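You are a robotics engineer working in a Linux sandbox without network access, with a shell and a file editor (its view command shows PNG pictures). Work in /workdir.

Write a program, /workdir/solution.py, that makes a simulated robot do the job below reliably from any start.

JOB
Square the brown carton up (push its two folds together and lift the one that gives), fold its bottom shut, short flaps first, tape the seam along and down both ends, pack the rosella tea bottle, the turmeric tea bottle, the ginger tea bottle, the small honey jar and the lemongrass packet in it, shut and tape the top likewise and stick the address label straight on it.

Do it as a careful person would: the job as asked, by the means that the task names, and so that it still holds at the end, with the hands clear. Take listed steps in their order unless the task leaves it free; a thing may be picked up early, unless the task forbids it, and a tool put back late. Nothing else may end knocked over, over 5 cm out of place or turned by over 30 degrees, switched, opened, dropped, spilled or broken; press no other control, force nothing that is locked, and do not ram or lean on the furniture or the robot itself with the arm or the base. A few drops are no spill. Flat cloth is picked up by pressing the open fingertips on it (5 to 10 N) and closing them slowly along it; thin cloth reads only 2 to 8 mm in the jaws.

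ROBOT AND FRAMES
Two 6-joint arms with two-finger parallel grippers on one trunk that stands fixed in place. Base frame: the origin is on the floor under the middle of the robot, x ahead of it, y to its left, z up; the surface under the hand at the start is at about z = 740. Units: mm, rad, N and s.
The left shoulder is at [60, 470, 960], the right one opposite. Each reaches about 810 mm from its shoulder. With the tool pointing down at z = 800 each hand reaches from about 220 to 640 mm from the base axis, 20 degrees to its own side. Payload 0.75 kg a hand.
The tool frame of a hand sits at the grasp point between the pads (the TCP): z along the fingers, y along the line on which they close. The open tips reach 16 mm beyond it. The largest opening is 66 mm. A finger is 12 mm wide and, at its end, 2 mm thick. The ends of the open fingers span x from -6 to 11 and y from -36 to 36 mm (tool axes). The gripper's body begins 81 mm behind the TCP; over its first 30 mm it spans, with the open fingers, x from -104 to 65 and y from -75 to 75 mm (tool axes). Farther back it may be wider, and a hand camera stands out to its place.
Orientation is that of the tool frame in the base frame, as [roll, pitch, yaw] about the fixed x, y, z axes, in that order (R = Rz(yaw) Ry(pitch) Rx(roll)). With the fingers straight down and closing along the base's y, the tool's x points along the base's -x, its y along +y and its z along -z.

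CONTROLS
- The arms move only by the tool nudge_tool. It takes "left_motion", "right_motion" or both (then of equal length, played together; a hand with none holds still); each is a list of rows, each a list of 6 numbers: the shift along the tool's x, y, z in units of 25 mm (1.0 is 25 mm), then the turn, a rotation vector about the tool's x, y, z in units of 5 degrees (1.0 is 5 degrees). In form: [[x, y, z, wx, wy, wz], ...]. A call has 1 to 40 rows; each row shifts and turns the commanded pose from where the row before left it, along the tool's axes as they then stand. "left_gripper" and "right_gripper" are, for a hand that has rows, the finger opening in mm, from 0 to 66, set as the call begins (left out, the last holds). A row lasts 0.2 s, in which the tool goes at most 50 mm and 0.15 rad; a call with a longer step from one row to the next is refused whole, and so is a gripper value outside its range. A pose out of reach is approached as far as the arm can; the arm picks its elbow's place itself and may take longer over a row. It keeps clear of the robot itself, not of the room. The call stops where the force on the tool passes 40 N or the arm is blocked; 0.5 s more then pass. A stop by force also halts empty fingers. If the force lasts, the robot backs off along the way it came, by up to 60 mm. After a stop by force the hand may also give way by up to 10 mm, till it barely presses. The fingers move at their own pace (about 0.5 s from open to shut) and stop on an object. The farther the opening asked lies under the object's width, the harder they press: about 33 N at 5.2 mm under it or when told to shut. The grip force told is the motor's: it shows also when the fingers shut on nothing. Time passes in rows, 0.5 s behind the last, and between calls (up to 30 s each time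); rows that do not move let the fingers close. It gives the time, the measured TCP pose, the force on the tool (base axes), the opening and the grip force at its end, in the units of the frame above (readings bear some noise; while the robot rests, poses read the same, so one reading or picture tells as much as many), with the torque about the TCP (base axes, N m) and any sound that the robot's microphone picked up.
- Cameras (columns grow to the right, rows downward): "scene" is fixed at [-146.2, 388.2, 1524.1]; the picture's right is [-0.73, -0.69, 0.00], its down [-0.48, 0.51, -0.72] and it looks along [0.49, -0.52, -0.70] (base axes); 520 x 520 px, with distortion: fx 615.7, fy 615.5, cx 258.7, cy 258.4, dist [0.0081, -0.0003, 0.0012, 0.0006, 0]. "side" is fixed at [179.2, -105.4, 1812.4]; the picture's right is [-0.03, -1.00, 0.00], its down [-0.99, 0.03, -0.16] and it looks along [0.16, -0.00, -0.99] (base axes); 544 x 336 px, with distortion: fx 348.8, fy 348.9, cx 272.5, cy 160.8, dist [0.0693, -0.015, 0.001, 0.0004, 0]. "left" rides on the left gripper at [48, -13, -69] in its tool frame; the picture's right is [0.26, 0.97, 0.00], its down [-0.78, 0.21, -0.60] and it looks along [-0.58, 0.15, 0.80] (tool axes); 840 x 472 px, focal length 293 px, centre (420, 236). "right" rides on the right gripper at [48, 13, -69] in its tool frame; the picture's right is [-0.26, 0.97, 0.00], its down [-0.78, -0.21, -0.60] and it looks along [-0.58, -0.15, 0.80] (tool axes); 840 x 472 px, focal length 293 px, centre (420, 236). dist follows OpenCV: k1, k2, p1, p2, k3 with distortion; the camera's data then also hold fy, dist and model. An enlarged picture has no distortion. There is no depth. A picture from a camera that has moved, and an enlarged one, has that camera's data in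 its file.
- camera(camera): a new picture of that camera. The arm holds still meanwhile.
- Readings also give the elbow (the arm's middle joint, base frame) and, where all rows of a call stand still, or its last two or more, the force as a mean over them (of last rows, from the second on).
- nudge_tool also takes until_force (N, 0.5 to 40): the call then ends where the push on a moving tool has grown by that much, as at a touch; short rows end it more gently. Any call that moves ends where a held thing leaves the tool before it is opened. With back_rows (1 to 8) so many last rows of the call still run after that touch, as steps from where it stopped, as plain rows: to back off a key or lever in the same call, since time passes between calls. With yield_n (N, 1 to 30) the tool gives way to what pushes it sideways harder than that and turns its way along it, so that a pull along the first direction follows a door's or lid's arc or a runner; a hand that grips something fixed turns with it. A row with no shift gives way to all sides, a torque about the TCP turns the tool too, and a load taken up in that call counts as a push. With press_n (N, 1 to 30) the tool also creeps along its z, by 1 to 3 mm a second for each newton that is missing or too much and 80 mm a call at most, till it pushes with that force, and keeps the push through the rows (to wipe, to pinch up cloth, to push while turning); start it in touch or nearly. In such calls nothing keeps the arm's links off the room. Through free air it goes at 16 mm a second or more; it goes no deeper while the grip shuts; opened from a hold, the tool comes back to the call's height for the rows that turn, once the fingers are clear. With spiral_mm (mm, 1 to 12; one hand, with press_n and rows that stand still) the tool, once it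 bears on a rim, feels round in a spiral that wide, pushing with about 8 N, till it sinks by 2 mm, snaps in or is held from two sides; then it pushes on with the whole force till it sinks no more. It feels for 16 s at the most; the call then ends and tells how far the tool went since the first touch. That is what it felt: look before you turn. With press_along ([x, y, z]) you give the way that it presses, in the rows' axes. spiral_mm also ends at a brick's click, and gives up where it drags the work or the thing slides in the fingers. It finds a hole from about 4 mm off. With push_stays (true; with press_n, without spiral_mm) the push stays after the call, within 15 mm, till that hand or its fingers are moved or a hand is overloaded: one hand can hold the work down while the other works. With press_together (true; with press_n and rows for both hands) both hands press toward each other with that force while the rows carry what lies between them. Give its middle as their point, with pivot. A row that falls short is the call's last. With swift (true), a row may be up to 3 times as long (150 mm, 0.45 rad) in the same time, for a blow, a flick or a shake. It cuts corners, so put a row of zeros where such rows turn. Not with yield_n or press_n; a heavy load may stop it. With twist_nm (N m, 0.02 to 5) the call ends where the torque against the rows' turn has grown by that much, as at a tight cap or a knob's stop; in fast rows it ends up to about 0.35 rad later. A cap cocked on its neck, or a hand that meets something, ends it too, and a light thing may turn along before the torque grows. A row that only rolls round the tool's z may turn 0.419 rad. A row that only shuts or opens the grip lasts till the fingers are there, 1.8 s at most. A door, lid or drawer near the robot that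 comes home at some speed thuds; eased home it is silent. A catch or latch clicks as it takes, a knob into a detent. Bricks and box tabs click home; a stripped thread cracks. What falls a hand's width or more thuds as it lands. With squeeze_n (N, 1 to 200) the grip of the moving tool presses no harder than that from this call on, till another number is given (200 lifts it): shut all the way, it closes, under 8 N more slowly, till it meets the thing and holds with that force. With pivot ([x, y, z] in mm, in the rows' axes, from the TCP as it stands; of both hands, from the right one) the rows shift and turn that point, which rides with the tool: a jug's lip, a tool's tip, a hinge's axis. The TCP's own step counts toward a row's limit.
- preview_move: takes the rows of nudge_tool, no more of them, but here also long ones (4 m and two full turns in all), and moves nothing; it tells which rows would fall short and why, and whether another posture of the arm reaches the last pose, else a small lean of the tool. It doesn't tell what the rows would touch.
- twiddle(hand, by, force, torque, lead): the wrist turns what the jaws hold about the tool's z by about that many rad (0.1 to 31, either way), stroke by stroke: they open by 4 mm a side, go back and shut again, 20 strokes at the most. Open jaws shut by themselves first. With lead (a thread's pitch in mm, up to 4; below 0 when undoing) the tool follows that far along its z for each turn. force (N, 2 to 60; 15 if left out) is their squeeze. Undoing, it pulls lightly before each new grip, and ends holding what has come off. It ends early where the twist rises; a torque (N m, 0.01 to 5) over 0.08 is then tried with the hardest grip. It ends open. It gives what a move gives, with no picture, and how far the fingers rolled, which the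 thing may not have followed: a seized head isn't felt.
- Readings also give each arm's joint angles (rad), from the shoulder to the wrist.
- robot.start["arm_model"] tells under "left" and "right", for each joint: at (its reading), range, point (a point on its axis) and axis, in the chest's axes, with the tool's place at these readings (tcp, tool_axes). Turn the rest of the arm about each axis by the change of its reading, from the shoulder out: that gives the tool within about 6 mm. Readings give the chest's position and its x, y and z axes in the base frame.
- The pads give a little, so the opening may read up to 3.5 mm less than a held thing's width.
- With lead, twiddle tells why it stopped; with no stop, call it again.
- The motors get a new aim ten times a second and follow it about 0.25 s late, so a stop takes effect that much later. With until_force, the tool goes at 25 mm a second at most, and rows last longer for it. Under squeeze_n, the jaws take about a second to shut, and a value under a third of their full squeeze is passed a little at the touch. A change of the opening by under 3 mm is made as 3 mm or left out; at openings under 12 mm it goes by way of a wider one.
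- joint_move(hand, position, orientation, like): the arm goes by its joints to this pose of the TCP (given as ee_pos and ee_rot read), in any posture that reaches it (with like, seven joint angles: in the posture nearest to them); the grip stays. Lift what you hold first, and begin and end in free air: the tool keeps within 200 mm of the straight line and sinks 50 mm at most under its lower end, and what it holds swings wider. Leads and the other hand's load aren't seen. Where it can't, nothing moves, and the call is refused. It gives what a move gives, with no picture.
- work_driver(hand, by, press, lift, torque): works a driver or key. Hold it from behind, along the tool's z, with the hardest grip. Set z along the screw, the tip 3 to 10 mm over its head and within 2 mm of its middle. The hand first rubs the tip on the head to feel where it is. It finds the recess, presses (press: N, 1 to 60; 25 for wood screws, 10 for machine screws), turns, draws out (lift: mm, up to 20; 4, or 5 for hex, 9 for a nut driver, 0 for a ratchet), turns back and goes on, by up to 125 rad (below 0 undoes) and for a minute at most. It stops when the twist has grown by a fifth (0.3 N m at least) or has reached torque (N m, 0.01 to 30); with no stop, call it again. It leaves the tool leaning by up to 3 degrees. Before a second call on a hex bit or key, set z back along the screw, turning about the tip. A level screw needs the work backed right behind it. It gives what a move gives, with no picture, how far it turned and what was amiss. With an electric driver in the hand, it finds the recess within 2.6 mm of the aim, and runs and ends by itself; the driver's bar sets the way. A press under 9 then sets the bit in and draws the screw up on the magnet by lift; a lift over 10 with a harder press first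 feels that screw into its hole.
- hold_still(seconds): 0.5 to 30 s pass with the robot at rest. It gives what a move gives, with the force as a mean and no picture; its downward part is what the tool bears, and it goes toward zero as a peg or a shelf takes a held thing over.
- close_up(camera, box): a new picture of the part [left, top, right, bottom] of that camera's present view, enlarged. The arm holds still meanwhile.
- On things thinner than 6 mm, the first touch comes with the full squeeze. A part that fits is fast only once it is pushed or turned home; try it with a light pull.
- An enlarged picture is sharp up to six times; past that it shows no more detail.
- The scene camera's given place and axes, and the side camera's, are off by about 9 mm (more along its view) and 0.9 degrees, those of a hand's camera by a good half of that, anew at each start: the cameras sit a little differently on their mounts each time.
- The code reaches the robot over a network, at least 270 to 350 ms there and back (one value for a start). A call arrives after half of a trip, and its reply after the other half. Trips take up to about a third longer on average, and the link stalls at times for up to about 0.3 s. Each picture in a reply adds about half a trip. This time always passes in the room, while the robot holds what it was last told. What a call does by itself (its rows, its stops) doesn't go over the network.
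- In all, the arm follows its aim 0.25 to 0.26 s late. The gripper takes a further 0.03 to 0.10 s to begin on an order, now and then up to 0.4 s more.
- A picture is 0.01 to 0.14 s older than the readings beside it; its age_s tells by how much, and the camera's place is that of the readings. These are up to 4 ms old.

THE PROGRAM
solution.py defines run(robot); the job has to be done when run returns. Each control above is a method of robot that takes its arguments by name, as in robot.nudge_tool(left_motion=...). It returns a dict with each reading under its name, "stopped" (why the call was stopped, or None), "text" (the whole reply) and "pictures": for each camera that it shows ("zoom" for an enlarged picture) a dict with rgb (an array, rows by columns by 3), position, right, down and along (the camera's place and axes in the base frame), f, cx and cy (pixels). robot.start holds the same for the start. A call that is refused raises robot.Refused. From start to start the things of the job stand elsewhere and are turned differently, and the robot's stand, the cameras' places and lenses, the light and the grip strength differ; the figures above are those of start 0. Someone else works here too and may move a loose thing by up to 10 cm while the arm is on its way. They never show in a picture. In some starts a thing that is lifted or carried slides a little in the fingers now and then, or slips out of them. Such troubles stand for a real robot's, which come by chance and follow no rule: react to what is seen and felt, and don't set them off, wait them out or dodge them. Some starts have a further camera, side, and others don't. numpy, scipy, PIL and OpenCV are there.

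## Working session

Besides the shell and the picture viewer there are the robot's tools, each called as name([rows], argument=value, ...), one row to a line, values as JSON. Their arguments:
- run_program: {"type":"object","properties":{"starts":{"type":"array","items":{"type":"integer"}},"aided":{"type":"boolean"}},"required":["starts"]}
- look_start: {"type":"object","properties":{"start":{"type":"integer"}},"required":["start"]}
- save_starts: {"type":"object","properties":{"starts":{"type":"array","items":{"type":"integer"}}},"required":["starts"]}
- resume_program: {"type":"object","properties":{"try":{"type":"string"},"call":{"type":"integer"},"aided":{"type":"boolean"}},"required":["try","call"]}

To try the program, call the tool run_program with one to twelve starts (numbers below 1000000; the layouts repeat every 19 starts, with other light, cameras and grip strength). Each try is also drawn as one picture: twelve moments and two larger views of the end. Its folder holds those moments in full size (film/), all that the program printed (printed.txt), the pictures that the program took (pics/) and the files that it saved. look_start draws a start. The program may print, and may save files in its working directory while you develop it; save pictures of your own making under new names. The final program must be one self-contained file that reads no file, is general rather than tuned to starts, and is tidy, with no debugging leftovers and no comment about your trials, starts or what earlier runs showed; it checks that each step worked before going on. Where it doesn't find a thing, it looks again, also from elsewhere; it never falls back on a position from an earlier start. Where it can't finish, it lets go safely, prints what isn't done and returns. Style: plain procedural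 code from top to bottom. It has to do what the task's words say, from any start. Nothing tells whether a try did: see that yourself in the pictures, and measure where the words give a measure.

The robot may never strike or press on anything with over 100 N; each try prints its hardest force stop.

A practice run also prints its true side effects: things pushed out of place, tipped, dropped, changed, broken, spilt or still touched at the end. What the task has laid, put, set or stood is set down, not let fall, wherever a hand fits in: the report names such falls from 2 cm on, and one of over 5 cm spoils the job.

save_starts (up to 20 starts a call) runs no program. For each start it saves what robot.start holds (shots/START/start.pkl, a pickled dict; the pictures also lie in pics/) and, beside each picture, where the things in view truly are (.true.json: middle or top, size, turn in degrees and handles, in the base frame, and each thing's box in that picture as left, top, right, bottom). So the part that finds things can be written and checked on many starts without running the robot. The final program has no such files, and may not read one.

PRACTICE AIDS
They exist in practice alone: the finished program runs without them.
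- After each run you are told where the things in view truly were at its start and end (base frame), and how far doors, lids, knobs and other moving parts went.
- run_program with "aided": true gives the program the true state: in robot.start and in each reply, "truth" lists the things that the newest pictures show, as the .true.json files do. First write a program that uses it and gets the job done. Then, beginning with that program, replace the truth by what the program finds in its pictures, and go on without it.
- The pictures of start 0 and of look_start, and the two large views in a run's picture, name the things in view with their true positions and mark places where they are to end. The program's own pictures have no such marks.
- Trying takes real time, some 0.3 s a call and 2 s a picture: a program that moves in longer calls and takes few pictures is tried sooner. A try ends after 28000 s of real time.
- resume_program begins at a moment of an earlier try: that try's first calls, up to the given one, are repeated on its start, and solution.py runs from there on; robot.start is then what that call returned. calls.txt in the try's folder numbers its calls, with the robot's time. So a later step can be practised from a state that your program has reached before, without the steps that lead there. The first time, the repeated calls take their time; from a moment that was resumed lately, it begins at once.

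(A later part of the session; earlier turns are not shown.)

```bash
cd /workdir/dev; cat room.py; cat s3.py
```

```text
REST = {"left": pose([360, 430, 1000], down(rad(-80), rad(20))), "right": pose([360, -440, 1080], down(rad(80), rad(20)))}


def solid(T, xs, ys, zs, radius=0):
    """A box in a frame, grown by a radius."""
    low, high = np.array([xs, ys, zs], float).T
    return inv(T @ pose((low + high) / 2)), (high - low) / 2, radius


def furnish(near, far):
    """The table, the board behind it and the robot's own stand as obstacles."""
    world, wide = np.eye(4), (-2000, 2000)
    G["room"]["table"] = [solid(world, (near, 2000), wide, (0, TABLE))]
    G["room"]["board"] = [solid(pose([far, 0, TABLE], Ry(rad(12))), (0, 300), (-480, 120), (0, 420))]
    G["room"]["stand"] = [solid(world, (-500, 172), wide, (0, 834))] + [solid(pose(p), (0, 0), (0, 0), (-130, -20), 88) for p in SHOULDER.values()]


def hand_balls(hand, opening):
    """Balls (x, y, z, radius) in the tool's axes that cover a hand and its wrist."""
    balls = [(51, -13 if hand == "left" else 13, -82, 18), (30, 0, -98, 14), (-58, 0, -118, 29), (-88, 0, -118, 29),
             (0, 0, -130, 42), (0, 0, -165, 42), (0, 0, -200, 47)]
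    balls += [(x, y, -88, 15) for x in (-12, 12) for y in np.linspace(-62, 62, 7)]
    for z in (13, 5, -6, -20, -38, -60):
        r = 0.2 * (16 - z) + 1.5
        wide = 6 + 0.34 * (16 - z) - r
        balls += [(x, side * (opening / 2 + r - 1), z, r) for side in (-1, 1) for x in (-wide, wide)]
    return np.array(balls, float)


def carried(T, balls):
    return np.c_[at(T, balls[:, :3]), balls[:, 3]]


def arm_balls(hand, q, opening):
    T, elbow, wrist = fk(hand, q)
    forearm = np.c_[np.linspace(wrist, elbow, 7)[1:], np.full(6, 42)]
    return np.vstack([carried(T, hand_balls(hand, opening)), forearm])


def distance(balls, solids):
    """The least gap between balls and solids."""
    if not solids:
        return 1000.0
    frames, halves, radii = (np.array(column) for column in zip(*solids))
    d = np.abs(balls[:, :3] @ frames[:, :3, :3].transpose(0, 2, 1) + frames[:, None, :3, 3]) - halves[:, None]
    return float((np.linalg.norm(np.maximum(d, 0), axis=2) + np.minimum(d.max(2), 0) - radii[:, None] - balls[:, 3]).min())


def obstacles(*without):
    return [s for name, solids in G["room"].items() if not name.startswith(without) for s in solids]


def posture(hand, T, flip=False):
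    """Joint angles for a pose that lies well within the arm's reach, else None."""
    q = ik(hand, T, flip)
    if q is None or np.linalg.norm(at(T, [0, 0, -HAND]) - SHOULDER[hand]) > 599 or abs(q[4]) < 0.15:
        return None
    return q if within(q - G["zero"][hand], 0.06) else None


def room_for(hand, poses, opening, solids, load=None):
    """The least gap that the arm and its load keep at these poses; -1000 if one is out of reach."""
    postures = [posture(hand, T) for T in poses]
    if any(q is None for q in postures) or (len(poses) > 1 and np.abs(np.diff(postures, axis=0)).max() > 2.5):
        return -1000.0
    balls = [arm_balls(hand, q, opening) for q in postures] + ([] if load is None else [carried(T, load) for T in poses])
    return distance(np.vstack(balls), solids)


def route(hand, start, goal):
    """Joint angles at which to stop on a free way to the goal."""
    other = "left" if hand == "right" else "right"
    solids, others = obstacles(), arm_balls(other, joints(other), gap(other))

    def room(q):
        balls = arm_balls(hand, q, gap(hand))
        apart = np.linalg.norm(balls[:, None, :3] - others[:, :3], axis=2) - balls[:, 3:] - others[:, 3]
        return min(distance(balls, solids), apart.min() - 25)

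    ends = [(fk(hand, q)[0][:3, 3], room(q)) for q in (start, goal)]

    def free(q):
        need = min(25, *(gap_ + 0.15 * np.linalg.norm(fk(hand, q)[0][:3, 3] - p) for p, gap_ in ends)) - 4
        return within(q - G["zero"][hand], 0.01) and room(q) > need

    chance = np.random.default_rng(0)
    for spread in np.linspace(0, 0.7, 1500):
        vias = [start + (goal - start) * t + chance.normal(0, spread, 6) for t in (0.25, 0.75)] if spread else []
        legs = list(zip([start] + vias, vias + [goal]))
        if all(free(q) and q[2] > 0.45 for q in vias) and all(
                free(q) for a, b in legs for q in np.linspace(a, b, 3 + int(np.abs(b - a).max() / 0.05))[1:-1]):
            return [q for a, b in legs for q in np.linspace(a, b, 2 + int((np.abs(b - a) * [1, 1, 1, 0.8, 1, 0.3]).max() / 0.9))[1:]]
    raise Trouble(f"the {hand} hand finds no free way")


def set_grip(hand, opening, **options):
    return rel(hand, [0, 0, 0], grip=opening, rest=3, **options)


def go(hand, T, opening=None, flip=False):
    """Take an empty hand to a pose by a free way, its fingers set first."""
    if opening is not None and abs(gap(hand) - opening) > 2:
        set_grip(hand, opening, squeeze_n=200)
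    goal = ik(hand, T, flip)
    if goal is None:
        raise Trouble(f"the {hand} hand cannot reach {np.round(T[:3, 3])}")
    for q in route(hand, joints(hand), goal):
        swing(hand, q)


def rest(*hands):
    for hand in hands or SHOULDER:
        if np.abs(G["aim"][hand] - REST[hand]).max() > 0.01:
            go(hand, REST[hand], 66)


def withdraw(*hands):
    """Back the hands out along their fingers and upward, as far as they can."""
    for hand in hands:
        back = -G["aim"][hand][:3, 2]
        for shift in (40 * back + 30 * Z, 40 * back, 20 * back):
            if ik(hand, shifted(G["aim"][hand], shift)) is not None:
                rel(hand, shift, step=10)
                break


def tip_at(point, R, end=(4, 0, 16)):
    """The pose with the fingers' ends at a point."""
    return pose(np.asarray(point, float) - R @ end, R)


def bearing(hand, point):
    return math.atan2(point[1] - SHOULDER[hand][1], point[0] - SHOULDER[hand][0])


SIDES = {"left": 1, "right": -1}


def edge_on(out, lean, camera):
    """A hand that leans toward out, with its closing line in that plane and its camera on the given side."""
    return axes(-Z * math.cos(rad(lean)) - out * math.sin(rad(lean)), camera)


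def on_flap(B, out, fold, reach, R, clear, end=(2, 0, 15), along=0):
    """The pose with a fingertip off a flap's outer face (clear below 0: off its inner), and the way it pushes the flap."""
    c, s = math.cos(rad(fold)), math.sin(rad(fold))
    hinge, face = out * 76.8 if out[0] else out * 111.5 - Z * 3.5, out * c + Z * s
    point = hinge + reach * (Z * c - out * s) + clear * face + along * np.cross(Z, out)
    return B @ tip_at(point, R, end), -np.sign(clear) * B[:3, :3] @ face


def work_flaps(fingers, folds_, push=0, clear=2):
    """Take both hands along their flaps through these folds; fingers(hand, fold, clear) gives their poses."""
    ways = {hand: [fingers(hand, fold, clear) for fold in folds_] for hand in SIDES}
    move(*[[T for T, _ in way] for way in ways.values()], push={hand: way[-1][1] * push for hand, way in ways.items()}, step=6 + 6 * (clear > 9))
    behind = [(way[-1][0] - tool(hand))[:3, 3] @ way[-1][1] for hand, way in ways.items()]
    st(f"fold {folds_[-1]} behind {np.round(behind)}"); cs()  #D
    if push and max(behind) > 25:
        work_flaps(fingers, [folds_[-1] / 2, 0], clear=6)
        raise Trouble("a flap does not give")


def fold_short_flaps():
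    """Bend both short flaps in past level; they spring back part of the way."""
    B = G["carton"]["B"]

    def fingers(hand, fold, clear):
        side, stages = SIDES[hand], (20, 90, 130, 145)
        lean = np.interp(fold, stages, (23 + 8 * side, 20, 12, 4))
        tilt = 27 if hand == "left" else np.interp(fold, stages, (-3, 5, 12, 13))
        R = Ry(rad(tilt)) @ edge_on(side * Y, lean, X)
        return on_flap(B, side * Y, fold, np.interp(fold, stages, (52, 52, 50, 44)), R, clear, along=32 * side)

    for hand in SIDES:
        go(hand, raised(fingers(hand, 0, 32)[0], 50), 0)
    work_flaps(fingers, [0], clear=27)
    work_flaps(fingers, [0], clear=6)
    for folds_, push in (([10, 20], 2), ([30, 45], 4), ([60, 75, 90], 4), ([110, 125], 4), ([110, 95, 80, 60], 0)):
        work_flaps(fingers, folds_, push)
    move(*[shifted(G["aim"][hand], B[:3, 1] * 30 * side + [0, 40 * side, 60]) for hand, side in SIDES.items()])
    place_carton(flaps=[*G["carton"]["flaps"][:2], 72, 72])


def crease(side, peak):
    """Pinch a folded short flap toward its wall, to the peak angle, and ease it off again; False if the hand stuck."""
    B, slant = G["carton"]["B"], rad(180 - peak)
    least = max(12.5, 3 + (1.75 + 38 * math.sin(slant)) / math.cos(slant))
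    openings = np.linspace(48, least, max(2, int((48 - least) / 7) + 1))
    wall = 114.5 * side + 30 * math.tan(rad(G["carton"]["shear"]))

    def over_wall(opening, z):
        return B @ tip_at([30, wall + side * (max(0, opening - 48) - opening / 2), z], down(0, rad(20)), (2, 0, 15))

    go("right", over_wall(55, 100), 55)
    offset = settle("right", over_wall(55, 50), (1, 1, 0), 1.5)
    mv("right", shifted(over_wall(55, -41), offset), push=[0, 0, -3], step=5)
    st("crease down", ["right"])  #D
    deep = (tool("right") - G["aim"]["right"])[2, 3] < 10
    for opening in [*openings, *openings[-2::-1], 55] if deep else []:
        mv("right", shifted(over_wall(opening, -41), offset), push=[0, 0, -3], grip=opening, rest=2)
        st(f"crease {opening:.0f}", ["right"]); spy()  #D
    mv("right", shifted(over_wall(55, 20), offset), step=3)
    mv("right", over_wall(55, 100))
    return deep


def level_short_flaps():
    """Crease the short flaps ever more sharply till they stay level, for the long ones jam on them otherwise."""
    peaks = {1: 135, -1: 135}
    for _ in range(6):
        look_at_carton(10, 30)
        flaps = dict(zip(peaks, G["carton"]["flaps"][2:]))
        slack = [side for side in peaks if flaps[side] < 87 and peaks[side] < 171]
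        if not slack:
            return
        for side in slack:
            peak = min(171, peaks[side] + (92 - flaps[side]) / 0.75)
            note("peak", side, peak)  #D
            if crease(side, peak):
                peaks[side], flaps[side] = peak, 90
        place_carton(flaps=[*G["carton"]["flaps"][:2], *flaps.values()])


def fold_long_flaps():
    """Bend both long flaps down; they spring back half way."""
    B, spread = G["carton"]["B"], 75 * math.sin(rad(max(0, -min(G["carton"]["flaps"][:2]))))

    def fingers(hand, fold, clear):
        return on_flap(B, SIDES[hand] * X, fold, 52, B[:3, :3].T @ down(bearing(hand, B[:3, 3]), rad(40)), clear)

    for hand in SIDES:
        go(hand, raised(fingers(hand, 0, 37 + spread)[0], 55), 0)
    work_flaps(fingers, [0], clear=32 + spread)
    work_flaps(fingers, [0], 2 * (spread > 10), clear=6)
    for folds_, push in (([10, 20], 3), ([32], 4), ([45], 4), ([60, 75], 4), ([90], 6), ([75, 60, 45], 0)):
        work_flaps(fingers, folds_, push)
    move(*[shifted(G["aim"][hand], B[:3, 0] * 30 * side + Z * 50) for hand, side in SIDES.items()])
    place_carton(flaps=[47, 47, 90, 90])


def fold_flaps():
    """Fold the short flaps and then the long ones."""
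    for _ in range(4):
        try:
            if min(G["carton"]["flaps"][2:]) < 55:
                fold_short_flaps()
                rest("left")
            if max(G["carton"]["flaps"][:2]) < 25:
                level_short_flaps()
            fold_long_flaps()
            rest("left")
            look_at_carton(15, 25)
            if min(G["carton"]["flaps"][:2]) > 33:
                return
        except Trouble as why:
            note("TROUBLE", why)  #D
            withdraw(*SIDES)
            rest()
            look_at_carton(25, 50)
    raise Trouble("the flaps do not stay folded")


def spread_flaps(peak):
    """Bend both long flaps outward, each with one finger of an open hand."""
    B = G["carton"]["B"]

    def fingers(hand, fold, clear):
        side = SIDES[hand]
        R = Rx(rad(-30)) @ edge_on(X, 24, Y) if hand == "left" else edge_on(-X, 10, Y)
        return on_flap(B, side * X, -fold, 55, R, -clear, (2, -33 * np.sign(side * R[0, 1]), 15), 10 * side)

    for hand in ("right", "left"):
        go(hand, raised(fingers(hand, 0, 27)[0], 50), 66)
    work_flaps(fingers, [0], clear=27)
    work_flaps(fingers, [0], clear=9)
    for folds_, push in (([10, 20], 3), ([30, 45], 4), ([60, peak], 4), ([55, 35], 0)):
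        work_flaps(fingers, [min(fold, peak) for fold in folds_], push)
    move(*[raised(fingers(hand, 20, 12)[0], 60) for hand in SIDES])
    place_carton(flaps=[45 - peak, 45 - peak, *G["carton"]["flaps"][2:]])
```

```bash
cd /workdir/dev; ./lg 71 12 6 -v '^(bottle|jar|packet) \[|^set |^ true|^held|^ held' | cut -c1-200 | tail -70; ./lg 71 7 4 | cut -c1-200 | tail -70
```

```text
took bottle 1 #692 t=1369 |l [578 11 843] e=[0 -1 -1] F=[1 -1 7] g=32.0
 held off: before [-1.1 -1.5 -3.1] after [0.2 -0.9 -0.5] tilt 0 0.6 0.4
 GOODS OFF turmeric [309. 61. 795.] tilt 0 off 6
berth bottle 1 5.3 [49. 0. -134.]
transfer bottle 1 (309,62,-0) -> (305,65,-0) lift 30 lean 12
last look bottle 1 0.93 [1. -1.4] 0.0
took bottle 1 #721 t=1422 |l [308 61 843] e=[-2 0 -1] F=[1 -1 6] g=30.7
 held off: before [-1.7 -0.9 -0.9] after [-0.4 -0.4 -0.8] tilt 0 0.2 0.9
 GOODS OFF turmeric [306. 63. 795.] tilt 0 off 3
berth bottle 1 5.3 [49. 0. -134.]
transfer bottle 1 (306,63,-0) -> (305,65,-0) lift 30 lean 12
last look bottle 1 0.67 [1. -0.9] 0.0
took bottle 1 #750 t=1469 |l [308 62 843] e=[-1 0 -1] F=[-2 2 6] g=29.7
 held off: before [0.9 -1. -1.2] after [-0.5 -0.6 -1.5] tilt 0 0.3 0.3
berth bottle 1 5.3 [49. 0. -134.]
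transfer bottle 1 (307,65,-0) -> (305,65,-0) lift 30 lean 12
last look bottle 1 0.68 [0.6 -1.] 0.0
took bottle 1 #777 t=1512 |l [306 64 844] e=[-1 0 0] F=[0 1 9] g=29.4
 held off: before [-0.1 -0.7 -0.3] after [-0. -0.1 -0.4] tilt 1 0.4 0.5
berth bottle 1 5.3 [49. 0. -134.]
transfer bottle 1 (306,64,-0) -> (305,65,-0) lift 30 lean 12
last look bottle 1 0.72 [0.8 -1.2] 0.0
took bottle 1 #805 t=1557 |l [306 63 844] e=[-1 -1 0] F=[-2 2 5] g=29.7
 held off: before [-1.6 -0.8 0.1] after [-0.5 0. -0.1] tilt 1 0.3 0.8
berth bottle 1 5.3 [49. 0. -134.]
transfer bottle 1 (305,64,-0) -> (305,65,-0) lift 30 lean 12
last look bottle 1 0.81 [0.6 -1.] 0.0
took bottle 1 #835 t=1604 |l [306 62 845] e=[0 0 1] F=[2 -3 8] g=29.0
 held off: before [-1.1 -1.1 -0.4] after [-0.6 -0.7 -1.8] tilt 0 0.3 0.3
 GOODS OFF turmeric [306. 63. 795.] tilt 0 off 3
berth bottle 1 5.3 [49. 0. -134.]
transfer bottle 1 (306,64,-0) -> (305,65,-0) lift 30 lean 12
last look bottle 1 0.73 [0.2 -0.9] 0.0
took bottle 1 #864 t=1650 |l [308 65 842] e=[0 2 -2] F=[-1 2 6] g=31.0
 held off: before [2. 1.1 -1.8] after [-0.1 0.9 -0.2] tilt 0 0.2 0.2
berth bottle 1 5.3 [49. 0. -134.]
pack bottle 1 (305,66,65)
last look bottle 1 0.95 [-0.5 1.9] -0.0
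took bottle 1 #893 t=1696 |r [305 67 843] e=[-1 -1 -2] F=[-3 -8 6] g=30.4
 held off: before [-1.8 -3.3 -2.4] after [-10.4 -3.3 5.] tilt 0 0.0 3.2
carton 0.56 #915 (354,-163,68) shear 2 flaps [-42 -33 -1 7] | off [53.6 141.3 5.5] yaw 0.7 th 88 [-34.9, -38.6, 0.5, -0.0]
inside jar 0.31 [26.7 -57.3]
 true [29.2 -50.4 -98.] tilt 0
inside packet 0.74 [25.9 47.9]
 true [24.7 47.3 -101.] tilt 0
inside bottle 1 0.85 [36.1 0.2]
 true [35. -1.5 -79.] tilt 0
berth bottle 2 0.8 [-6. -12. -134.]
transfer bottle 2 (412,149,-0) -> (320,65,-90) lift 30 lean 0
last look bottle 2 0.98 [1.1 -0.9] 0.0
took bottle 2 #926 t=1755 |l [413 147 844] e=[-1 -1 0] F=[1 -1 9] g=29.0
 held off: before [-0.4 -0.5 -1.] after [-0.8 0.4 -1.5] tilt 0 0.7 1.4
 GOODS OFF rosella [331. 59. 795.] tilt 0 off 13
berth bottle 2 0.8 [-6. -12. -134.]
pack bottle 2 (330,59,48)
last look bottle 2 0.55 [0.2 1.5] -0.0
took bottle 2 #954 t=1803 |r [330 60 843] e=[0 -1 -2] F=[5 11 8] g=29.0
 held off: before [0.5 -3.6 -1.4] after [-2.4 -3.6 1.2] tilt 1 0.1 1.9
carton 0.55 #976 (353,-163,68) shear 2 flaps [-42 -33 -1 7] | off [52.9 141.5 5.5] yaw 0.7 th 88 [-34.9, -38.6, 0.5, -0.0]
inside jar 0.29 [24. -59.4]
 true [29.2 -50.9 -98.] tilt 0
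inside packet 0.72 [26. 46.8]
 true [24.8 46.7 -101.] tilt 0
inside bottle 1 0.87 [35.9 -0.6]
 true [35.1 -2.1 -79.] tilt 0
inside bottle 2 0.84 [-2.6 -4.5]
 true [-2.9 -6.8 -79.] tilt 0
FAILED the goods cannot be seen None
CRASH ['look_for_goods()', 'sought(find_goods, "goods", views_of([400, 80, 790], 330))', 'raise Trouble(f"the {what} cannot be seen")', '<run_path>.Trouble: the goods cannot be seen'] None
END 996 1872
gun 0.92 0.75 (530,-486,4)
carton 0.61 #374 (397,-170,69) shear -3 flaps [47 47 92 98] | off [-0.5 -0.2 0.5] yaw 0.9 th 87 [46.7, 46.7, 92.1, 97.7]
taped [0.29, 0.0, 0.0]
handle 0.94 [-4. 0.3]
gun gripped #381 t=806 |r [472 -507 763] e=[-1 0 0] F=[0 0 4] g=21.7
gauge [-0.3 5.2 4.4 0.5] 0.44
 gun off: centre [-1.4 -1.1 1.2] roller [-1.9 -2.4 1.3]
gauge [-0.6 5.2 3.5 0.5] 0.44
 gun off: centre [-1.4 -1.1 0.7] roller [-2. -2.6 1.5]
TROUBLE the tape gun does not hang right in the jaws
gauge [-0.3 6.5 3.5 0.7] 0.44
 gun off: centre [-0.5 -0.9 0.3] roller [-0.9 -2. 0.4]
gauge [-0.4 5.2 4.3 0.5] 0.44
 gun off: centre [-1.7 -1.1 1.2] roller [-2.2 -2.5 1.5]
TROUBLE the tape gun does not hang right in the jaws
gun turned by 14
gun 0.93 0.75 (531,-486,4)
carton 0.58 #415 (395,-169,69) shear -1 flaps [47 47 88 98] | off [-0.6 0. 0.5] yaw 0.5 th 87 [46.7, 46.7, 92.1, 97.7]
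taped [0.19, 0.0, 0.0]
handle 0.95 [-4. 0.3]
gun gripped #422 t=904 |r [473 -506 762] e=[-1 0 -1] F=[2 0 3] g=21.7
gauge [-0.1 4.2 4.7 0.4] 0.43
 gun off: centre [-1.7 -1.6 1.] roller [-2.8 -4.5 1.7]
gauge [-0.4 4.2 4.9 0.2] 0.42
 gun off: centre [-1.6 -1.7 1.5] roller [-2.8 -4.9 2.9]
TROUBLE the tape gun does not hang right in the jaws
gauge [-0.5 5.1 3.8 0.2] 0.43
 gun off: centre [-1.3 -1.8 0.9] roller [-2.6 -5.1 2.5]
gauge [-0.4 5.5 4.2 0.5] 0.43
 gun off: centre [-1.1 -1.4 1.2] roller [-1.9 -3.8 2.5]
TROUBLE the tape gun does not hang right in the jaws
gun turned by 14
gun 0.92 0.75 (529,-486,3)
carton 0.59 #456 (396,-170,69) shear -2 flaps [47 47 95 98] | off [-0.3 -0.4 0.5] yaw 0.6 th 87 [46.7, 46.7, 92.1, 97.7]
taped [0.24, 0.0, 0.0]
handle 0.95 [-4. 0.2]
gun gripped #463 t=1003 |r [472 -507 764] e=[0 -1 1] F=[1 0 4] g=21.7
gauge [-0.8 4.8 2. 0.7] 0.44
 gun off: centre [-1.5 -0.9 0.6] roller [-2.1 -2.6 1.1]
gauge [-0.6 5. 2.6 0.6] 0.44
 gun off: centre [-1.2 -1. 0.9] roller [-1.9 -3. 0.8]
TROUBLE the tape gun does not hang right in the jaws
gauge [-0.8 5. 1.8 0.7] 0.44
 gun off: centre [-1.7 -0.8 0.4] roller [-2.3 -2.6 0.8]
gauge [-0.6 5.2 2.3 0.6] 0.44
 gun off: centre [-1.3 -0.9 0.7] roller [-2.1 -2.9 0.5]
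TROUBLE the tape gun does not hang right in the jaws
gun turned by 14
gun 0.91 0.75 (528,-488,3)
carton 0.61 #497 (397,-170,69) shear -4 flaps [47 47 92 98] | off [-0.8 0. 0.5] yaw 0.8 th 87 [46.7, 46.7, 92.1, 97.7]
taped [0.24, 0.0, 0.0]
handle 0.95 [-4. 0.2]
gun gripped #504 t=1101 |r [471 -509 763] e=[0 -1 0] F=[0 1 5] g=21.7
gauge [-0.5 4.5 3.9 0.4] 0.45
 gun off: centre [-0.7 -1.1 0.8] roller [-1.6 -3.6 0.5]
gauge [-0.4 4.5 4.3 0.2] 0.44
 gun off: centre [-0.6 -1.3 1.1] roller [-1.7 -4.2 0.6]
TROUBLE the tape gun does not hang right in the jaws
gauge [-0.2 5.5 4.1 0.7] 0.44
 gun off: centre [-0.6 -1. 0.9] roller [-1.1 -2.4 1.]
gauge [0. 5.2 4.2 0.5] 0.44
 gun off: centre [-0.8 -1.2 0.8] roller [-1.5 -3. 0.5]
TROUBLE the tape gun does not hang right in the jaws
gun turned by 14
gun 0.92 0.75 (529,-486,4)
carton 0.59 #538 (395,-169,69) shear -2 flaps [47 48 95 97] | off [-1.2 0.2 0.5] yaw 0.5 th 87 [46.7, 46.7, 92.1, 97.7]
taped [0.19, 0.0, 0.0]
FAILED the tape does not hold None
CRASH ['raise Trouble("the tape does not hold")', '<run_path>.Trouble: the tape does not hold'] None
END 538 1182
```

```bash
cd /workdir/dev; cat s4.py
```

```text
NOSE, ROLLER, HANDLE = np.array([153.5, -17, -29]), np.array([141.5, -50.5, 0]), np.array([-58, -17, -6])
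SWIVEL = 40
GUN_STAND = pose([375, -490, TABLE + 29], Rz(rad(12)))


def on_gun(K, rise=0, turn=math.pi):
    """The hand's pose on the gun that lay in frame K and is raised about its nose; at first it swivels in the jaws."""
    return K @ pose(NOSE + Ry(rad(rise)) @ (G["handle"] - NOSE), Ry(rad(max(0, rise - SWIVEL))) @ down(turn))


def over_seam(B, y, z, pitch, x=0):
    """The hand's pose that brings the gun's roller to a point of the rim's frame."""
    return B @ pose([x, y, z], Rx(-rad(pitch)) @ np.column_stack([-Z, -Y, -X])) @ pose(-ROLLER) @ G["in gun"]


def bear_gun(D):
    """Note the hand's pose in the frame of the gun that it carries."""
    G["in gun"], G["handle"] = D, np.array([D[0, 3], *HANDLE[1:]])
    G["point"]["right"], G["load"]["right"] = at(inv(D), ROLLER), (4.5, at(inv(D), [20, 0, 0]))


def holds_gun():
    return 17 < gap("right") < 30


def slide_path(K, goal, turn):
    return [on_gun(blend(K, goal, t), 2, turn) for t in np.linspace(0, 1, 9)]


def hoist_path():
    """From the reared gun to the gun that hangs beside the carton, the long way round, which unwinds the wrist."""
    B = G["carton"]["B"]
    first, last = raised(on_gun(GUN_STAND, 64), 30), over_seam(B, -175, 0, 0, -260)
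    turn = math.pi + heading_of(B) - heading_of(GUN_STAND)
    return [pose(blend(first, last, t)[:3, 3], Rz(turn * t) @ on_gun(GUN_STAND, 64 + 26 * t)[:3, :3]) for t in np.linspace(0, 1, 9)]


def look_for_gun():
    rest("right")
    G["gun"] = sought(find_gun, "tape gun", [picture("right")] + views_of(G["gun"][:3, 3], 280, ()))


def grip_gun(turn):
    """Close on the lying gun's handle after a last look at it."""
    K = G["gun"]
    go("right", raised(on_gun(K, 0, turn), 75), 60)
    offset = settle("right", raised(on_gun(K, 0, turn), 45), (1, 1, 0), 1.5)
    view, points = picture("right"), grid(*(K[:2, 3:] + [-220, 220]), TABLE + 36, 2)
    score, seen = places(chart([view], "blue", points), points, [((-88, -17), (64, 10), 0)], [heading_of(K)])[0]
    note("handle", round(score, 2), at(inv(K), seen[:3, 3])[:2]); keep("hover", [view])  #D
    if score < 0.3 or (np.abs(at(inv(K), seen[:3, 3])[:2]) > [22, 9]).any():
        raise Trouble("the tape gun is not where it was")
    mv("right", shifted(on_gun(K, 0, turn), offset), step=6)
    rel("right", [0, 0, 0], grip=0, rest=5, squeeze_n=200)
    st("gun gripped", ["right"])  #D
    if not holds_gun():
        raise Trouble("the tape gun is not in the jaws")


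def leave_gun():
    G["load"]["right"], G["point"]["right"], G["handle"] = None, np.zeros(3), HANDLE
    set_grip("right", 60)
    withdraw("right")


def gauge_gun():
    """Measure how the gun hangs in the jaws."""
    K = tool("right") @ inv(G["in gun"])
    views = views_of(K[:3, 3], 200, ["right"])
    keep("gauge", views)  #D

    def hanging(x):
        return K @ pose(G["handle"] + [x[1], 0, x[2]], Ry(rad(x[0])) @ Rz(rad(x[3]))) @ pose(-G["handle"])

    for spans in ((10, 10, 6, 4), (20, 25, 8, 6)):
        x, score = fit(views, lambda x: [at(hanging(x), part) for part in GUN], spans, dark=True)
        note("gauge", x, round(score, 2)); audit_gun(hanging(x))  #D
        if holds_gun() and score > 0.45:
            return bear_gun(inv(hanging(x)) @ tool("right"))
    raise Trouble("the tape gun does not hang right in the jaws")


def take_gun():
    """Slide the gun to where the arm can swing it, rear it up and lift it."""
    G["handle"], home = HANDLE, G.setdefault("gun home", G["gun"])
    if np.linalg.norm((home - G["gun"])[:3, 3]) > 35:
        G["gun home"] = G["gun"]
    if room_for("right", slide_path(G["gun"], GUN_STAND, math.pi), 22, []) < 0:
        grip_gun(0)
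        mv("right", slide_path(G["gun"], GUN_STAND, 0) + [on_gun(GUN_STAND, 0, 0)], step=8, turn=0.05)
        leave_gun()
        G["gun"] = GUN_STAND
    grip_gun(math.pi)
    mv("right", slide_path(G["gun"], GUN_STAND, math.pi), step=8, turn=0.05)
    mv("right", [on_gun(GUN_STAND, rise) for rise in (10, 20, 30, 40, 50, 62)], step=12)
    if not holds_gun():
        raise Trouble("the tape gun slipped from the jaws")
    bear_gun(pose(HANDLE, Ry(-rad(SWIVEL)) @ down(math.pi)))
    del G["room"]["gun"]
    mv("right", hoist_path(), step=18)


def put_gun_back():
    """Stand the gun on its nose, lay it down and slide it to where it lay."""
    home = G["gun home"]
    mv("right", hoist_path()[::-1], step=18)
    mv("right", on_gun(GUN_STAND, 62), step=5)
    G["load"]["right"], G["point"]["right"] = None, np.zeros(3)
    mv("right", [on_gun(GUN_STAND, rise) for rise in (50, 40, 30, 20, 10, 2)], step=10)
    for share in np.linspace(0, 1, 11):
        end = pose(home[:3, 3], blend(home, GUN_STAND, share)[:3, :3])
        if room_for("right", slide_path(GUN_STAND, end, math.pi), 22, []) > 0:
            mv("right", slide_path(GUN_STAND, end, math.pi) + [on_gun(end)], step=8, turn=0.05)
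            note("gun turned by", round(deg(turn_between(home, end))))  #D
            break
    G["gun"] = end


def astride(z):
    """The left hand, open, with a fingertip on each long flap."""
    return G["carton"]["B"] @ tip_at([0, 30, z], down(rad(-102), rad(50)))


def beside_seam(z):
    return G["carton"]["B"] @ tip_at([52, -10, z], down(rad(-160), rad(42)))


def hold_shut(hand_at, opening, heights):
    """Press the left hand's fingertips down on the long flaps."""
    for z, push in heights:
        mv("left", hand_at(z), push=[0, 0, -push], grip=opening, step=10 if z > 25 else 5, rest=2 * (z < 5))
    st("hold", ["left"]); cs()  #D
    if not -9 < (tool("left") - hand_at(0))[2, 3] < 14:
        raise Trouble("the flaps are not held shut")


def roller():
    """Where the gun's roller is, along the seam and over the rim."""
    return at(inv(G["carton"]["B"]) @ tool("right"), G["point"]["right"])[1:]


def roll(stations, push=(0, 0), step=5, **options):
    """Roll the gun through stations (y, z, pitch) while the left hand holds the carton against it; returns what was heard."""
    B = G["carton"]["B"]
    f = B[:3, :3] @ [0, *push]
    move(G["aim"]["left"], [over_seam(B, *s) for s in stations], step, push={"right": f, "left": [-0.7 * f[0], -0.7 * f[1], -14]}, **options)
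    heard = str(G["now"].get("heard"))
    audit_roller(stations[-1], push, heard)  #D
    if not holds_gun() or np.abs(roller() - stations[-1][:2]).max() > 27:
        raise Trouble("the tape gun does not follow the carton")
    return heard


def tape_end(side, heights, pitch):
    """Press the roller on an end wall till the tape takes, and roll it through these heights."""
    roll([(135 * side, heights[0], pitch), (124 * side, heights[0], pitch)], step=4)
    for push in (6.5, 7.5, 8.5):
        if "rip" in roll([(124 * side, heights[0], pitch)], (-push * side, 0), rest=3):
            break
    roll([(124 * side, z, pitch) for z in heights[1:]], (-push * side, 0))


def tape_top(stations):
    """Roll along the seam; downward the arm is stiff, so the aim follows the height at which the roller is found."""
    for y in stations:
        if roller()[1] < -2:
            raise Trouble("the tape gun is not on the flaps")
        roll([(y, roller()[1], 0)], (1, -8), rest=1)


def first_pitch():
    """How far the gun's nose can be turned toward the far end before the hand nears the board or the end of its reach."""
    B, butt = G["carton"]["B"], carried(inv(G["in gun"]), np.array([[-143, -17, 0, 20.0]]))
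    for pitch in (-24, -21, -18, -15):
        if room_for("right", [over_seam(B, -138, z, pitch) for z in (-56, 8)], 22, G["room"]["board"], butt) > 12:
            return pitch
    return -12


def lay_tape():
    """One strip up the far end, along the seam and down the near end, where the blade cuts it."""
    B, pitch = G["carton"]["B"], first_pitch()
    go("left", astride(80), 66)
    hold_shut(astride, 66, ((60, 0), (40, 2), (20, 8), (4, 13), (2, 16)))
    mv("right", [over_seam(B, -152, -30, -5, -110), over_seam(B, -146, -56, pitch + 5)], step=18)
    gauge_gun()
    tape_end(-1, (-56, 4), pitch)
    roll([(-130, 6, pitch), (-128, 22, pitch / 2), (-118, 34, 0)], step=4)
    gauge_gun()
    roll([(-105, 28, 0), (-101, 13, 0)], step=3)
    tape_top((-101, -101, -80, -48))
    rel("left", [0, 0, 0], rest=2)
    rel("left", [0, 20, 35], step=10)
    hold_shut(beside_seam, 0, ((30, 0), (2, 0), (2, 12)))
    tape_top((-10, 30, 70, 100, 116))
    roll([(130, 24, 5), (138, 18, 60)], turn=0.06)
    gauge_gun()
    roll([(140, 0, 60)])
    tape_end(1, (-14, -57), 60)
    for pitch in (48, 40, 33, 26):
        if "snap" in roll([(124, -57, pitch)], (-6, 0), turn=0.03):
            return
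    raise Trouble("the blade does not cut the tape")


def leave_seam():
    """Take the gun off the carton, from wherever it is, and then the left hand."""
    B, (y, z) = G["carton"]["B"], roller()
    pitch = deg(math.atan2(*-(inv(B) @ G["aim"]["right"] @ inv(G["in gun"]))[1:3, 0]))
    out = y + 30 * np.sign(y) * (z < 5)
    if np.abs(G["aim"]["right"] - hoist_path()[-1]).max() > 1:
        mv("right", over_seam(B, out, z + 8, pitch), step=6)
        mv("right", [over_seam(B, out, 40, max(0, min(pitch, 30))), over_seam(B, min(out, -60), 50, 0, -220), hoist_path()[-1]], step=18)
    rel("left", [0, 0, 0], rest=2)
    rel("left", [0, 30, 60], step=10)
    rest("left")


def tape_shares(views):
    """On how much of the seam and of both ends tape is seen, by its colour against the card beside it."""
    B, slope, xs = G["carton"]["B"], math.tan(rad(G["carton"]["shear"])), (-50, -12, 12, 50)
    faces = [(Z, [[(x, y, 3) for x in xs] for y in range(-100, 101, 10)])]
    faces += [(side * Y, [[(x, side * 113.5 + x * slope, z) for x in xs] for z in (-14, -22, -30, -38)]) for side in (-1, 1)]
    shares = []
    for normal, cells in faces:
        points, seen = at(B, cells), False
        for view in views:
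            if unit(view["T"][:3, 3] - points.mean((0, 1))) @ B[:3, :3] @ normal > 0.2:
                c = sampled(view, cv2.blur(tint(view), (3, 3)), points)[..., 1:]
                tape, card = c[:, 1:3], c[:, [0, 3]]
                seen = seen | ((tape - card < [-0.08, -0.12]).all(-1) & (np.abs(card + [0.05, 0]) < [0.12, 0.22]).all(-1))
        shares.append(np.mean(np.atleast_2d(seen).any(1)))
    note("taped", np.round(shares, 2).tolist())  #D
    return shares


def tape_seam():
    """Tape the folded flaps, put the gun back and see that the tape lies as it should."""
    for _ in range(5):
        try:
            take_gun()
            try:
                gauge_gun()
                lay_tape()
            except Trouble as why:
                note("TROUBLE", why)  #D
            leave_seam()
            if holds_gun():
                gauge_gun()
                put_gun_back()
        except Trouble as why:
            note("TROUBLE", why)  #D
            if holds_gun() and tool("right")[2, 3] > TABLE + 60:
                put_gun_back()
        leave_gun()
        look_for_gun()
        place_carton(flaps=[70, 70, 90, 90])
        views = look_at_carton(15, 30, out=160)
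        if min(tape_shares(views)) > 0.9:
            return place_carton(flaps=[90, 90, 90, 90])
    raise Trouble("the tape does not hold")
```

```bash
cd /workdir/dev; cat s2.py
```

```text
CORNER = (-6, 0, 16)
# Opening of the tube and tilt of its lowest wall, lean of the left and the right hand (degrees), squeeze (N), share of the way made.
SQUEEZE = ((30, 4, 18, 22, 14, 0.13), (45, 6, 28, 20, 11, 0.33), (60, 6, 40, 20, 8, 0.57), (75, 6, 46, 20, 6, 0.8), (84, 4, 50, 20, 5, 1))
OVERBEND = 136
WALLS, STILTS, UPRIGHT = 131, 207, 138


def folds(opening, tilt):
    """The left and the right fold in the flat carton's frame."""
    a, c = rad(tilt), rad(opening - tilt)
    return np.array([0, 220 * math.cos(a) - 110, 220 * math.sin(a)]), np.array([0, -150 * math.cos(c) - 110, 150 * math.sin(c)])


def fold_hands(F, points, leans, turn):
    """Both hands, fingers shut, with their leading corners at two points of the carton's frame."""
    return [F @ tip_at(p, down(heading, rad(lean)), CORNER) for p, lean, heading in zip(points, leans, (rad(turn - 90), rad(90)))]


def lying_frame(F, shear):
    """The rim's frame of the opened tube that lies in the flat carton's frame F."""
    return F @ pose([-WALLS / 2, 78.5 * math.sin(rad(shear)), 78.5 * math.cos(rad(shear))], Ry(-math.pi / 2))


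def tube_balls(B, shear):
    panels = panels_of(B, shear, (0, 0, 0, 0), STILTS)
    return np.array([[*(a + (b - a) * u + (c - a) * v), 3] for a, b, c, _ in panels for u in np.linspace(0, 1, 9) for v in np.linspace(0, 1, 5)])


def flat_balls(F):
    points = grid((-140, 141), (-260, 111), 8, 20).reshape(-1, 3) + [0, 5, 0]
    return np.c_[at(F, points), np.full(len(points), 6)]


def fixtures():
    return obstacles("table", "flat", "carton", "inside", *GOODS)


def opened_poses(F0, F1, turn):
    """Both hands' poses from the flat carton in F0 to the opened tube in F1."""
    first = fold_hands(F0, ([0, 115, 2], [0, -270, 2]), (12, 22), turn)
    later = [fold_hands(blend(F0, F1, share), folds(opening, tilt), leans, turn) for opening, tilt, *leans, _, share in SQUEEZE]
    return list(zip([raised(T, 60) for T in first], first, *later))


def pinch_pose(B, tilt=0, back=0):
    """The left hand on the free edge of the upper long flap."""
    R = Ry(rad(tilt)) @ axes([0, -math.sin(rad(40)), -math.cos(rad(40))], Y)
    return B @ pose([76.8, 45, 65], R) @ pose([0, 0, -back])


def tipped(B, degrees):
    """The lying tube's frame when it is tipped over its far lower edge."""
    edge = B @ pose([-78.5, 0, -STILTS])
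    return edge @ pose([0, 0, 0], Ry(rad(degrees))) @ inv(edge) @ B


def standing_path(B):
    """The tube's frames from tipped up to standing at the work place, with the most room that the left arm's reach allows."""
    middle, best = pose([0, 0, -WALLS / 2]), (-1000, None)
    first, last, yaw = tipped(B, 25) @ middle, raised(G["work"], STILTS) @ middle, math.atan2(-B[0, 1], B[1, 1])
    for late in (1, 2, 4, 0.5):
        path = []
        for s in np.linspace(0, 1, 13)[1:]:
            tip = rad(25 + 65 * min(1, s * 1.2))
            C = pose(blend(first, last, s)[:3, 3], Rz(yaw + (heading_of(G["work"]) - yaw) * s ** late) @ Ry(tip - math.pi / 2))
            C[2, 3] = TABLE + 141.5 * math.sin(tip) + 78.5 * math.cos(tip) + 18
            wrist = at(pinch_pose(C @ inv(middle)), [0, 0, -HAND]) - SHOULDER["left"]
            C[:2, 3] -= unit(wrist[:2]) * max(0, np.linalg.norm(wrist[:2]) - math.sqrt(594 ** 2 - wrist[2] ** 2))
            path.append(C @ inv(middle))
        room = min(distance(np.vstack([tube_balls(C, 0) for C in path]), fixtures()), room_for("left", [pinch_pose(C) for C in path], 4, fixtures()))
        best = max(best, (min(room, 25), path), key=lambda b: b[0])
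    return best


def squaring_plan():
    """Where the flat carton is best opened, where the tube is to end, and how the left hand is turned for it."""
    solids, nearest, ends, starts = fixtures(), max(322, G["table"]["near"] + 95), [], []
    for x in nearest + np.array([0, 15, 30]):
        for y in range(-290, -209, 10):
            for turn in (0, 15, 30):
                F = pose([x, y, TABLE])
                left, right = opened_poses(F, F, turn)
                room = min(room_for("left", left[-1:], 0, solids), room_for("right", right[-1:], 0, solids),
                           distance(tube_balls(lying_frame(F, OVERBEND - 90), OVERBEND - 90), solids),
                           room_for("left", [pinch_pose(lying_frame(shifted(F, [0, -10, 0]), -4), 25, back) for back in (0, 50)], 36, solids) + 10)
                ends.append((min(room, 20) - turn / 15 - abs(y + 240) / 20 - (x - nearest) / 30, F, turn))
    _, F1, turn = max(ends, key=lambda e: e[0])
    for x in nearest + np.arange(-5, 80, 10):
        for y in range(-250, -69, 10):
            F = pose([x, y, TABLE])
            room = min(flat_room(F, F1, turn), 2 + min(flat_room(shifted(F, d), F1, turn) for d in ([8, -8, 0], [0, 10, 0])))
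            starts.append((min(room, 20) - abs(x - F1[0, 3]) / 20 - np.linalg.norm(F[:3, 3] - G["flat"][:3, 3]) / 40, F))
    note("plan", round(max(e[0] for e in ends), 1), round(max(s[0] for s in starts), 1), show_frame(max(starts, key=lambda s: s[0])[1]), show_frame(F1), turn)  #D
    return max(starts, key=lambda s: s[0])[1], F1, turn


def flat_room(F0, F1, turn):
    solids, (left, right) = fixtures(), opened_poses(F0, F1, turn)
    return min(distance(flat_balls(F0), solids) + 4, room_for("left", left[:4], 0, solids), room_for("right", right[:4], 0, solids))


def drag_path(F, goal):
    """Frames through which the flat carton slides to the goal; it only turns while it slides."""
    solids, best = fixtures(), (-1000, None)
    need = 220 * abs(wrapped(heading_of(goal) - heading_of(F)))
    for dx in range(-90, 91, 30):
        for dy in range(-90, 91, 30):
            via = shifted(blend(F, goal, 0.5), [dx, dy, 0])
            path = [blend(a, b, t) for a, b in ((F, via), (via, goal)) for t in (0.25, 0.5, 0.75, 1)]
            spots = np.array([at(C, [0, -130, 0]) for C in [F] + path])
            length = np.linalg.norm(np.diff(spots, axis=0), axis=1).sum()
            room = min(distance(np.vstack([flat_balls(C) for C in path[1:]]), solids), spots[:, 0].min() - G["table"]["near"] - 70)
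            best = max(best, (min(room, 15) - abs(length - need) / 25, path), key=lambda b: b[0])
    return best[1]


def busy_balls(plan):
    """Balls that cover the room which opening the carton, standing it up and working on it take."""
    F0, F1, turn = plan
    F, B = G["flat"], raised(G["work"], UPRIGHT)
    drag = [] if fit_to_open(F, plan) else drag_path(F, F0)
    left = list(opened_poses(F0 if drag else F, F1, turn)[0]) + [pivot_pose(raised(G["work"], 92), back) for back in (0, 35)]
    balls = [flat_balls(C) for C in drag] + [arm_balls("left", ik("left", T), 0) for T in left]
    balls += [tube_balls(C, 0) for C in standing_path(lying_frame(F1, 0))[1]] + [tube_balls(lying_frame(F1, OVERBEND - 90), OVERBEND - 90)]
    return np.vstack(balls + [[(*at(B, [120, y, -70]), 45) for y in range(-100, 101, 40)]])


def fit_to_open(F, plan):
    _, F1, turn = plan
    return abs(heading_of(F)) < rad(7) and -32 < F[0, 3] - F1[0, 3] < 80 and flat_room(F, F1, turn) > min(8, flat_room(*plan) - 5)


def look_for_flat():
    rest()
    G["flat"] = sought(find_flat, "flat carton", views_of(at(G["flat"], [0, -75, 0]), 300))
    audit_carton("flat")  #D


def drag(goal):
    """Slide the flat carton toward the goal under the right hand's open fingertips."""
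    F = G["flat"]
    R = F[:3, :3].T @ down(bearing("right", at(F, [0, -130, 0])))
    go("right", F @ tip_at([0, -130, 60], R), 66)
    mv("right", F @ tip_at([0, -130, 22], R), step=12)
    mv("right", F @ tip_at([0, -130, 9], R), step=3)
    rel("right", [0, 0, 0], push=[0, 0, -8], rest=3)
    mv("right", [C @ tip_at([0, -130, 9], R) for C in drag_path(F, goal)], push=[0, 0, -8], step=6, turn=0.03)
    st("dragged", ["right"])  #D
    rel("right", [0, 0, 0], rest=2)
    rel("right", [0, 0, 60], step=10)
    G["flat"] = goal
    look_for_flat()


def touch(hand, T):
    """Lower bit by bit onto the table, which is expected near pose T; returns the pose in which the hand lies on it."""
    mv(hand, raised(T, 20), step=15)
    mv(hand, raised(T, 11), step=3)
    free = (tool(hand) - G["aim"][hand])[2, 3]
    for height in range(9, -6, -2):
        mv(hand, raised(T, height))
        if (tool(hand) - G["aim"][hand])[2, 3] > free + 2.4:
            break
    st(f"touch {height} {tool(hand)[2, 3] - T[2, 3]:.1f}", [hand])  #D
    return raised(T, tool(hand)[2, 3] - T[2, 3])


def open_tube(F1, turn):
    """Push the two folds together, lift the right one, and bend the tube past square so that it stays so."""
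    F, R = G["flat"], G["flat"][:3, :3]
    left, right = fold_hands(F, ([0, 115, 0], [0, -270, 0]), (12, 22), turn)
    go("left", raised(left, 60), 0)
    go("right", raised(right, 60), 0)
    left, right = raised(touch("left", left), -2), raised(touch("right", right), 4.5)
    right = shifted(right, settle("right", shifted(right, R @ [0, 5, 0]), tolerance=0.6) + R @ [0, 22, 0])
    mv("right", right, step=3)
    for push in (9, 18):
        move(left, right, push={"left": R @ [0, -0.85 * push, -7], "right": R @ [0, push, 0]}, rest=2)
    mv("right", shifted(right, R @ [0, 3, 35]), push=R @ [0, 18, 0], step=3)
    st("lifted"); cs()  #D
    offsets = np.array([at(inv(F) @ tool(hand), CORNER) for hand in SHOULDER]) - folds(16.4, 0)
    if abs(offsets[0, 1] - offsets[1, 1] - 4) > 14:
        raise Trouble("the fingertips did not catch the carton's folds")
    for opening, tilt, *leans, push, share in SQUEEZE:
        left, right = fold_hands(blend(F, F1, share), offsets + folds(opening, tilt), leans, turn)
        squeeze = unit(at(left, CORNER) - at(right, CORNER)) * push
        move(left, right, push={"left": -squeeze, "right": squeeze}, step=8, turn=0.04)
        st(opening); cs()  #D
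    for opening, push in ((88, [0, 4, -12]), (100, [0, 3, -12]), (115, [0, 2, -11]), (OVERBEND, [0, 0, -9]), (115, [0, 0, -4]), (100, [0, 0, -1]), (88, [0, 0, 0])):
        if opening == 100 and push[1]:
            rel("left", [0, 30, 40], step=10)
            rel("left", [0, 75, 110], step=15)
        mv("right", fold_hands(F1, offsets + folds(opening, 0), (50, 20), turn)[1], push=push, step=8, rest=3 * (opening == OVERBEND))
        st(opening, ["right"]); cs()  #D
    rel("right", [0, -25, 25], step=8)
    del G["room"]["flat"]
    place_carton(B=lying_frame(shifted(F1, offsets.mean(0) * [1, 1, 0]), -2), shear=-2, flaps=(0, 0, 0, 0), depth=STILTS)


def views_from_above(ends, out):
    """Pictures of the carton that the right hand takes from over its ends, and those of the fixed cameras."""
    B, views = G["carton"]["B"], []
    top = max(np.vstack(panels_of(**G["carton"]))[:, 2].max() + 45, B[2, 3] + 110)
    for side in ends:
        heading = math.atan2(-side * B[1, 1], -side * B[0, 1])
        poses = [pose([*at(B, [0, (out - k * 4) * side, 0])[:2], top], down(heading, rad(6 - k * 2))) for k in range(12)]
        go("right", next((T for T in poses if room_for("right", [T], 66, G["room"]["board"]) > 20), poses[-1]), 66)
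        views.append(picture("right"))
    return views + views_of(at(B, [0, 0, -50]), 240, ())


def look_at_carton(span, flap_span=0, ends=(1, -1), out=85):
    """Measure the opened carton anew, in a wider search if it is not where it should be; returns the views."""
    views, believed = views_from_above(ends, out), dict(G["carton"])
    keep("carton", views)  #D
    for search in (span, 45, 100):
        place_carton(**believed)
        score = fit_carton(views, search, flap_span)
        audit_carton(f"carton {score:.2f}")  #D
        if score > 0.36:
            return views
    raise Trouble("the carton is not seen in the shape that it should have")


def square_up():
    plan = squaring_plan()
    for _ in range(7):
        make_room(busy_balls(plan))
        try:
            if not fit_to_open(G["flat"], plan):
                drag(plan[0])
                continue
            open_tube(*plan[1:])
        except Trouble as why:
            note("TROUBLE", why)  #D
            withdraw(*SHOULDER)
            look_for_flat()
            continue
        rest("right", "left")
        look_at_carton(25)
        return
    raise Trouble("the carton does not open")


def lift_tube():
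    """Pinch the upper bottom flap, turn the tube upright and set it on its top flaps at the work place."""
    B, goal = G["carton"]["B"], raised(G["work"], STILTS)
    room, path = standing_path(B)
    note("standing room", round(room, 1))  #D
    rest("right")
    go("left", pinch_pose(B, 25, 50), 36)
    mv("left", pinch_pose(B, 25), step=8)
    rel("left", [0, 0, 0], grip=0, rest=5, squeeze_n=12)
    st("pinch", ["left"]); cs()  #D
    mv("left", pinch_pose(tipped(B, 6), 19), step=3)
    mv("left", [pinch_pose(tipped(B, a), 25 - a) for a in (10, 15, 20, 25)], step=8, grip=0, squeeze_n=200)
    st("tipped", ["left"]); spy()  #D
    if not 0.8 < gap("left") < 7:
        raise Trouble("the flap is not in the jaws")
    G["load"]["left"] = (1.1, [0, 0, 110])
    mv("left", [pinch_pose(C) for C in path], step=12, turn=0.07)
    st("carried", ["left"]); spy()  #D
    aim = goal
    for _ in range(3):
        mv("left", pinch_pose(raised(aim, 10)), step=8)
        mv("left", pinch_pose(raised(aim, -2)), step=4)
        place_carton(B=goal, shear=-6)
        look_at_carton(25, ends=[-1])
        seen = G["carton"]["B"]
        if np.linalg.norm(seen[:2, 3] - goal[:2, 3]) < 6 and turn_between(seen, goal) < rad(2.5):
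            break
        rel("left", [0, 0, 12], step=4)
        aim = goal @ inv(seen) @ aim


def stand_up():
    for _ in range(4):
        try:
            lift_tube()
        except Trouble as why:
            note("TROUBLE", why)  #D
        G["load"]["left"] = None
        set_grip("left", 30, squeeze_n=200)
        mv("left", G["aim"]["left"] @ pose([0, 0, -55]), step=10)
        rest("left")
        look_at_carton(15, 15)
        if G["carton"]["B"][2, 2] > 0.9:
            return
    raise Trouble("the carton does not stand up")


def pivot_pose(C, back=0):
    """The left hand's shut fingertips on the axis about which the carton is turned over."""
    return C @ tip_at([78.5 + back, 0, 10], down(rad(205), rad(52)), (2, 0, 15))
```

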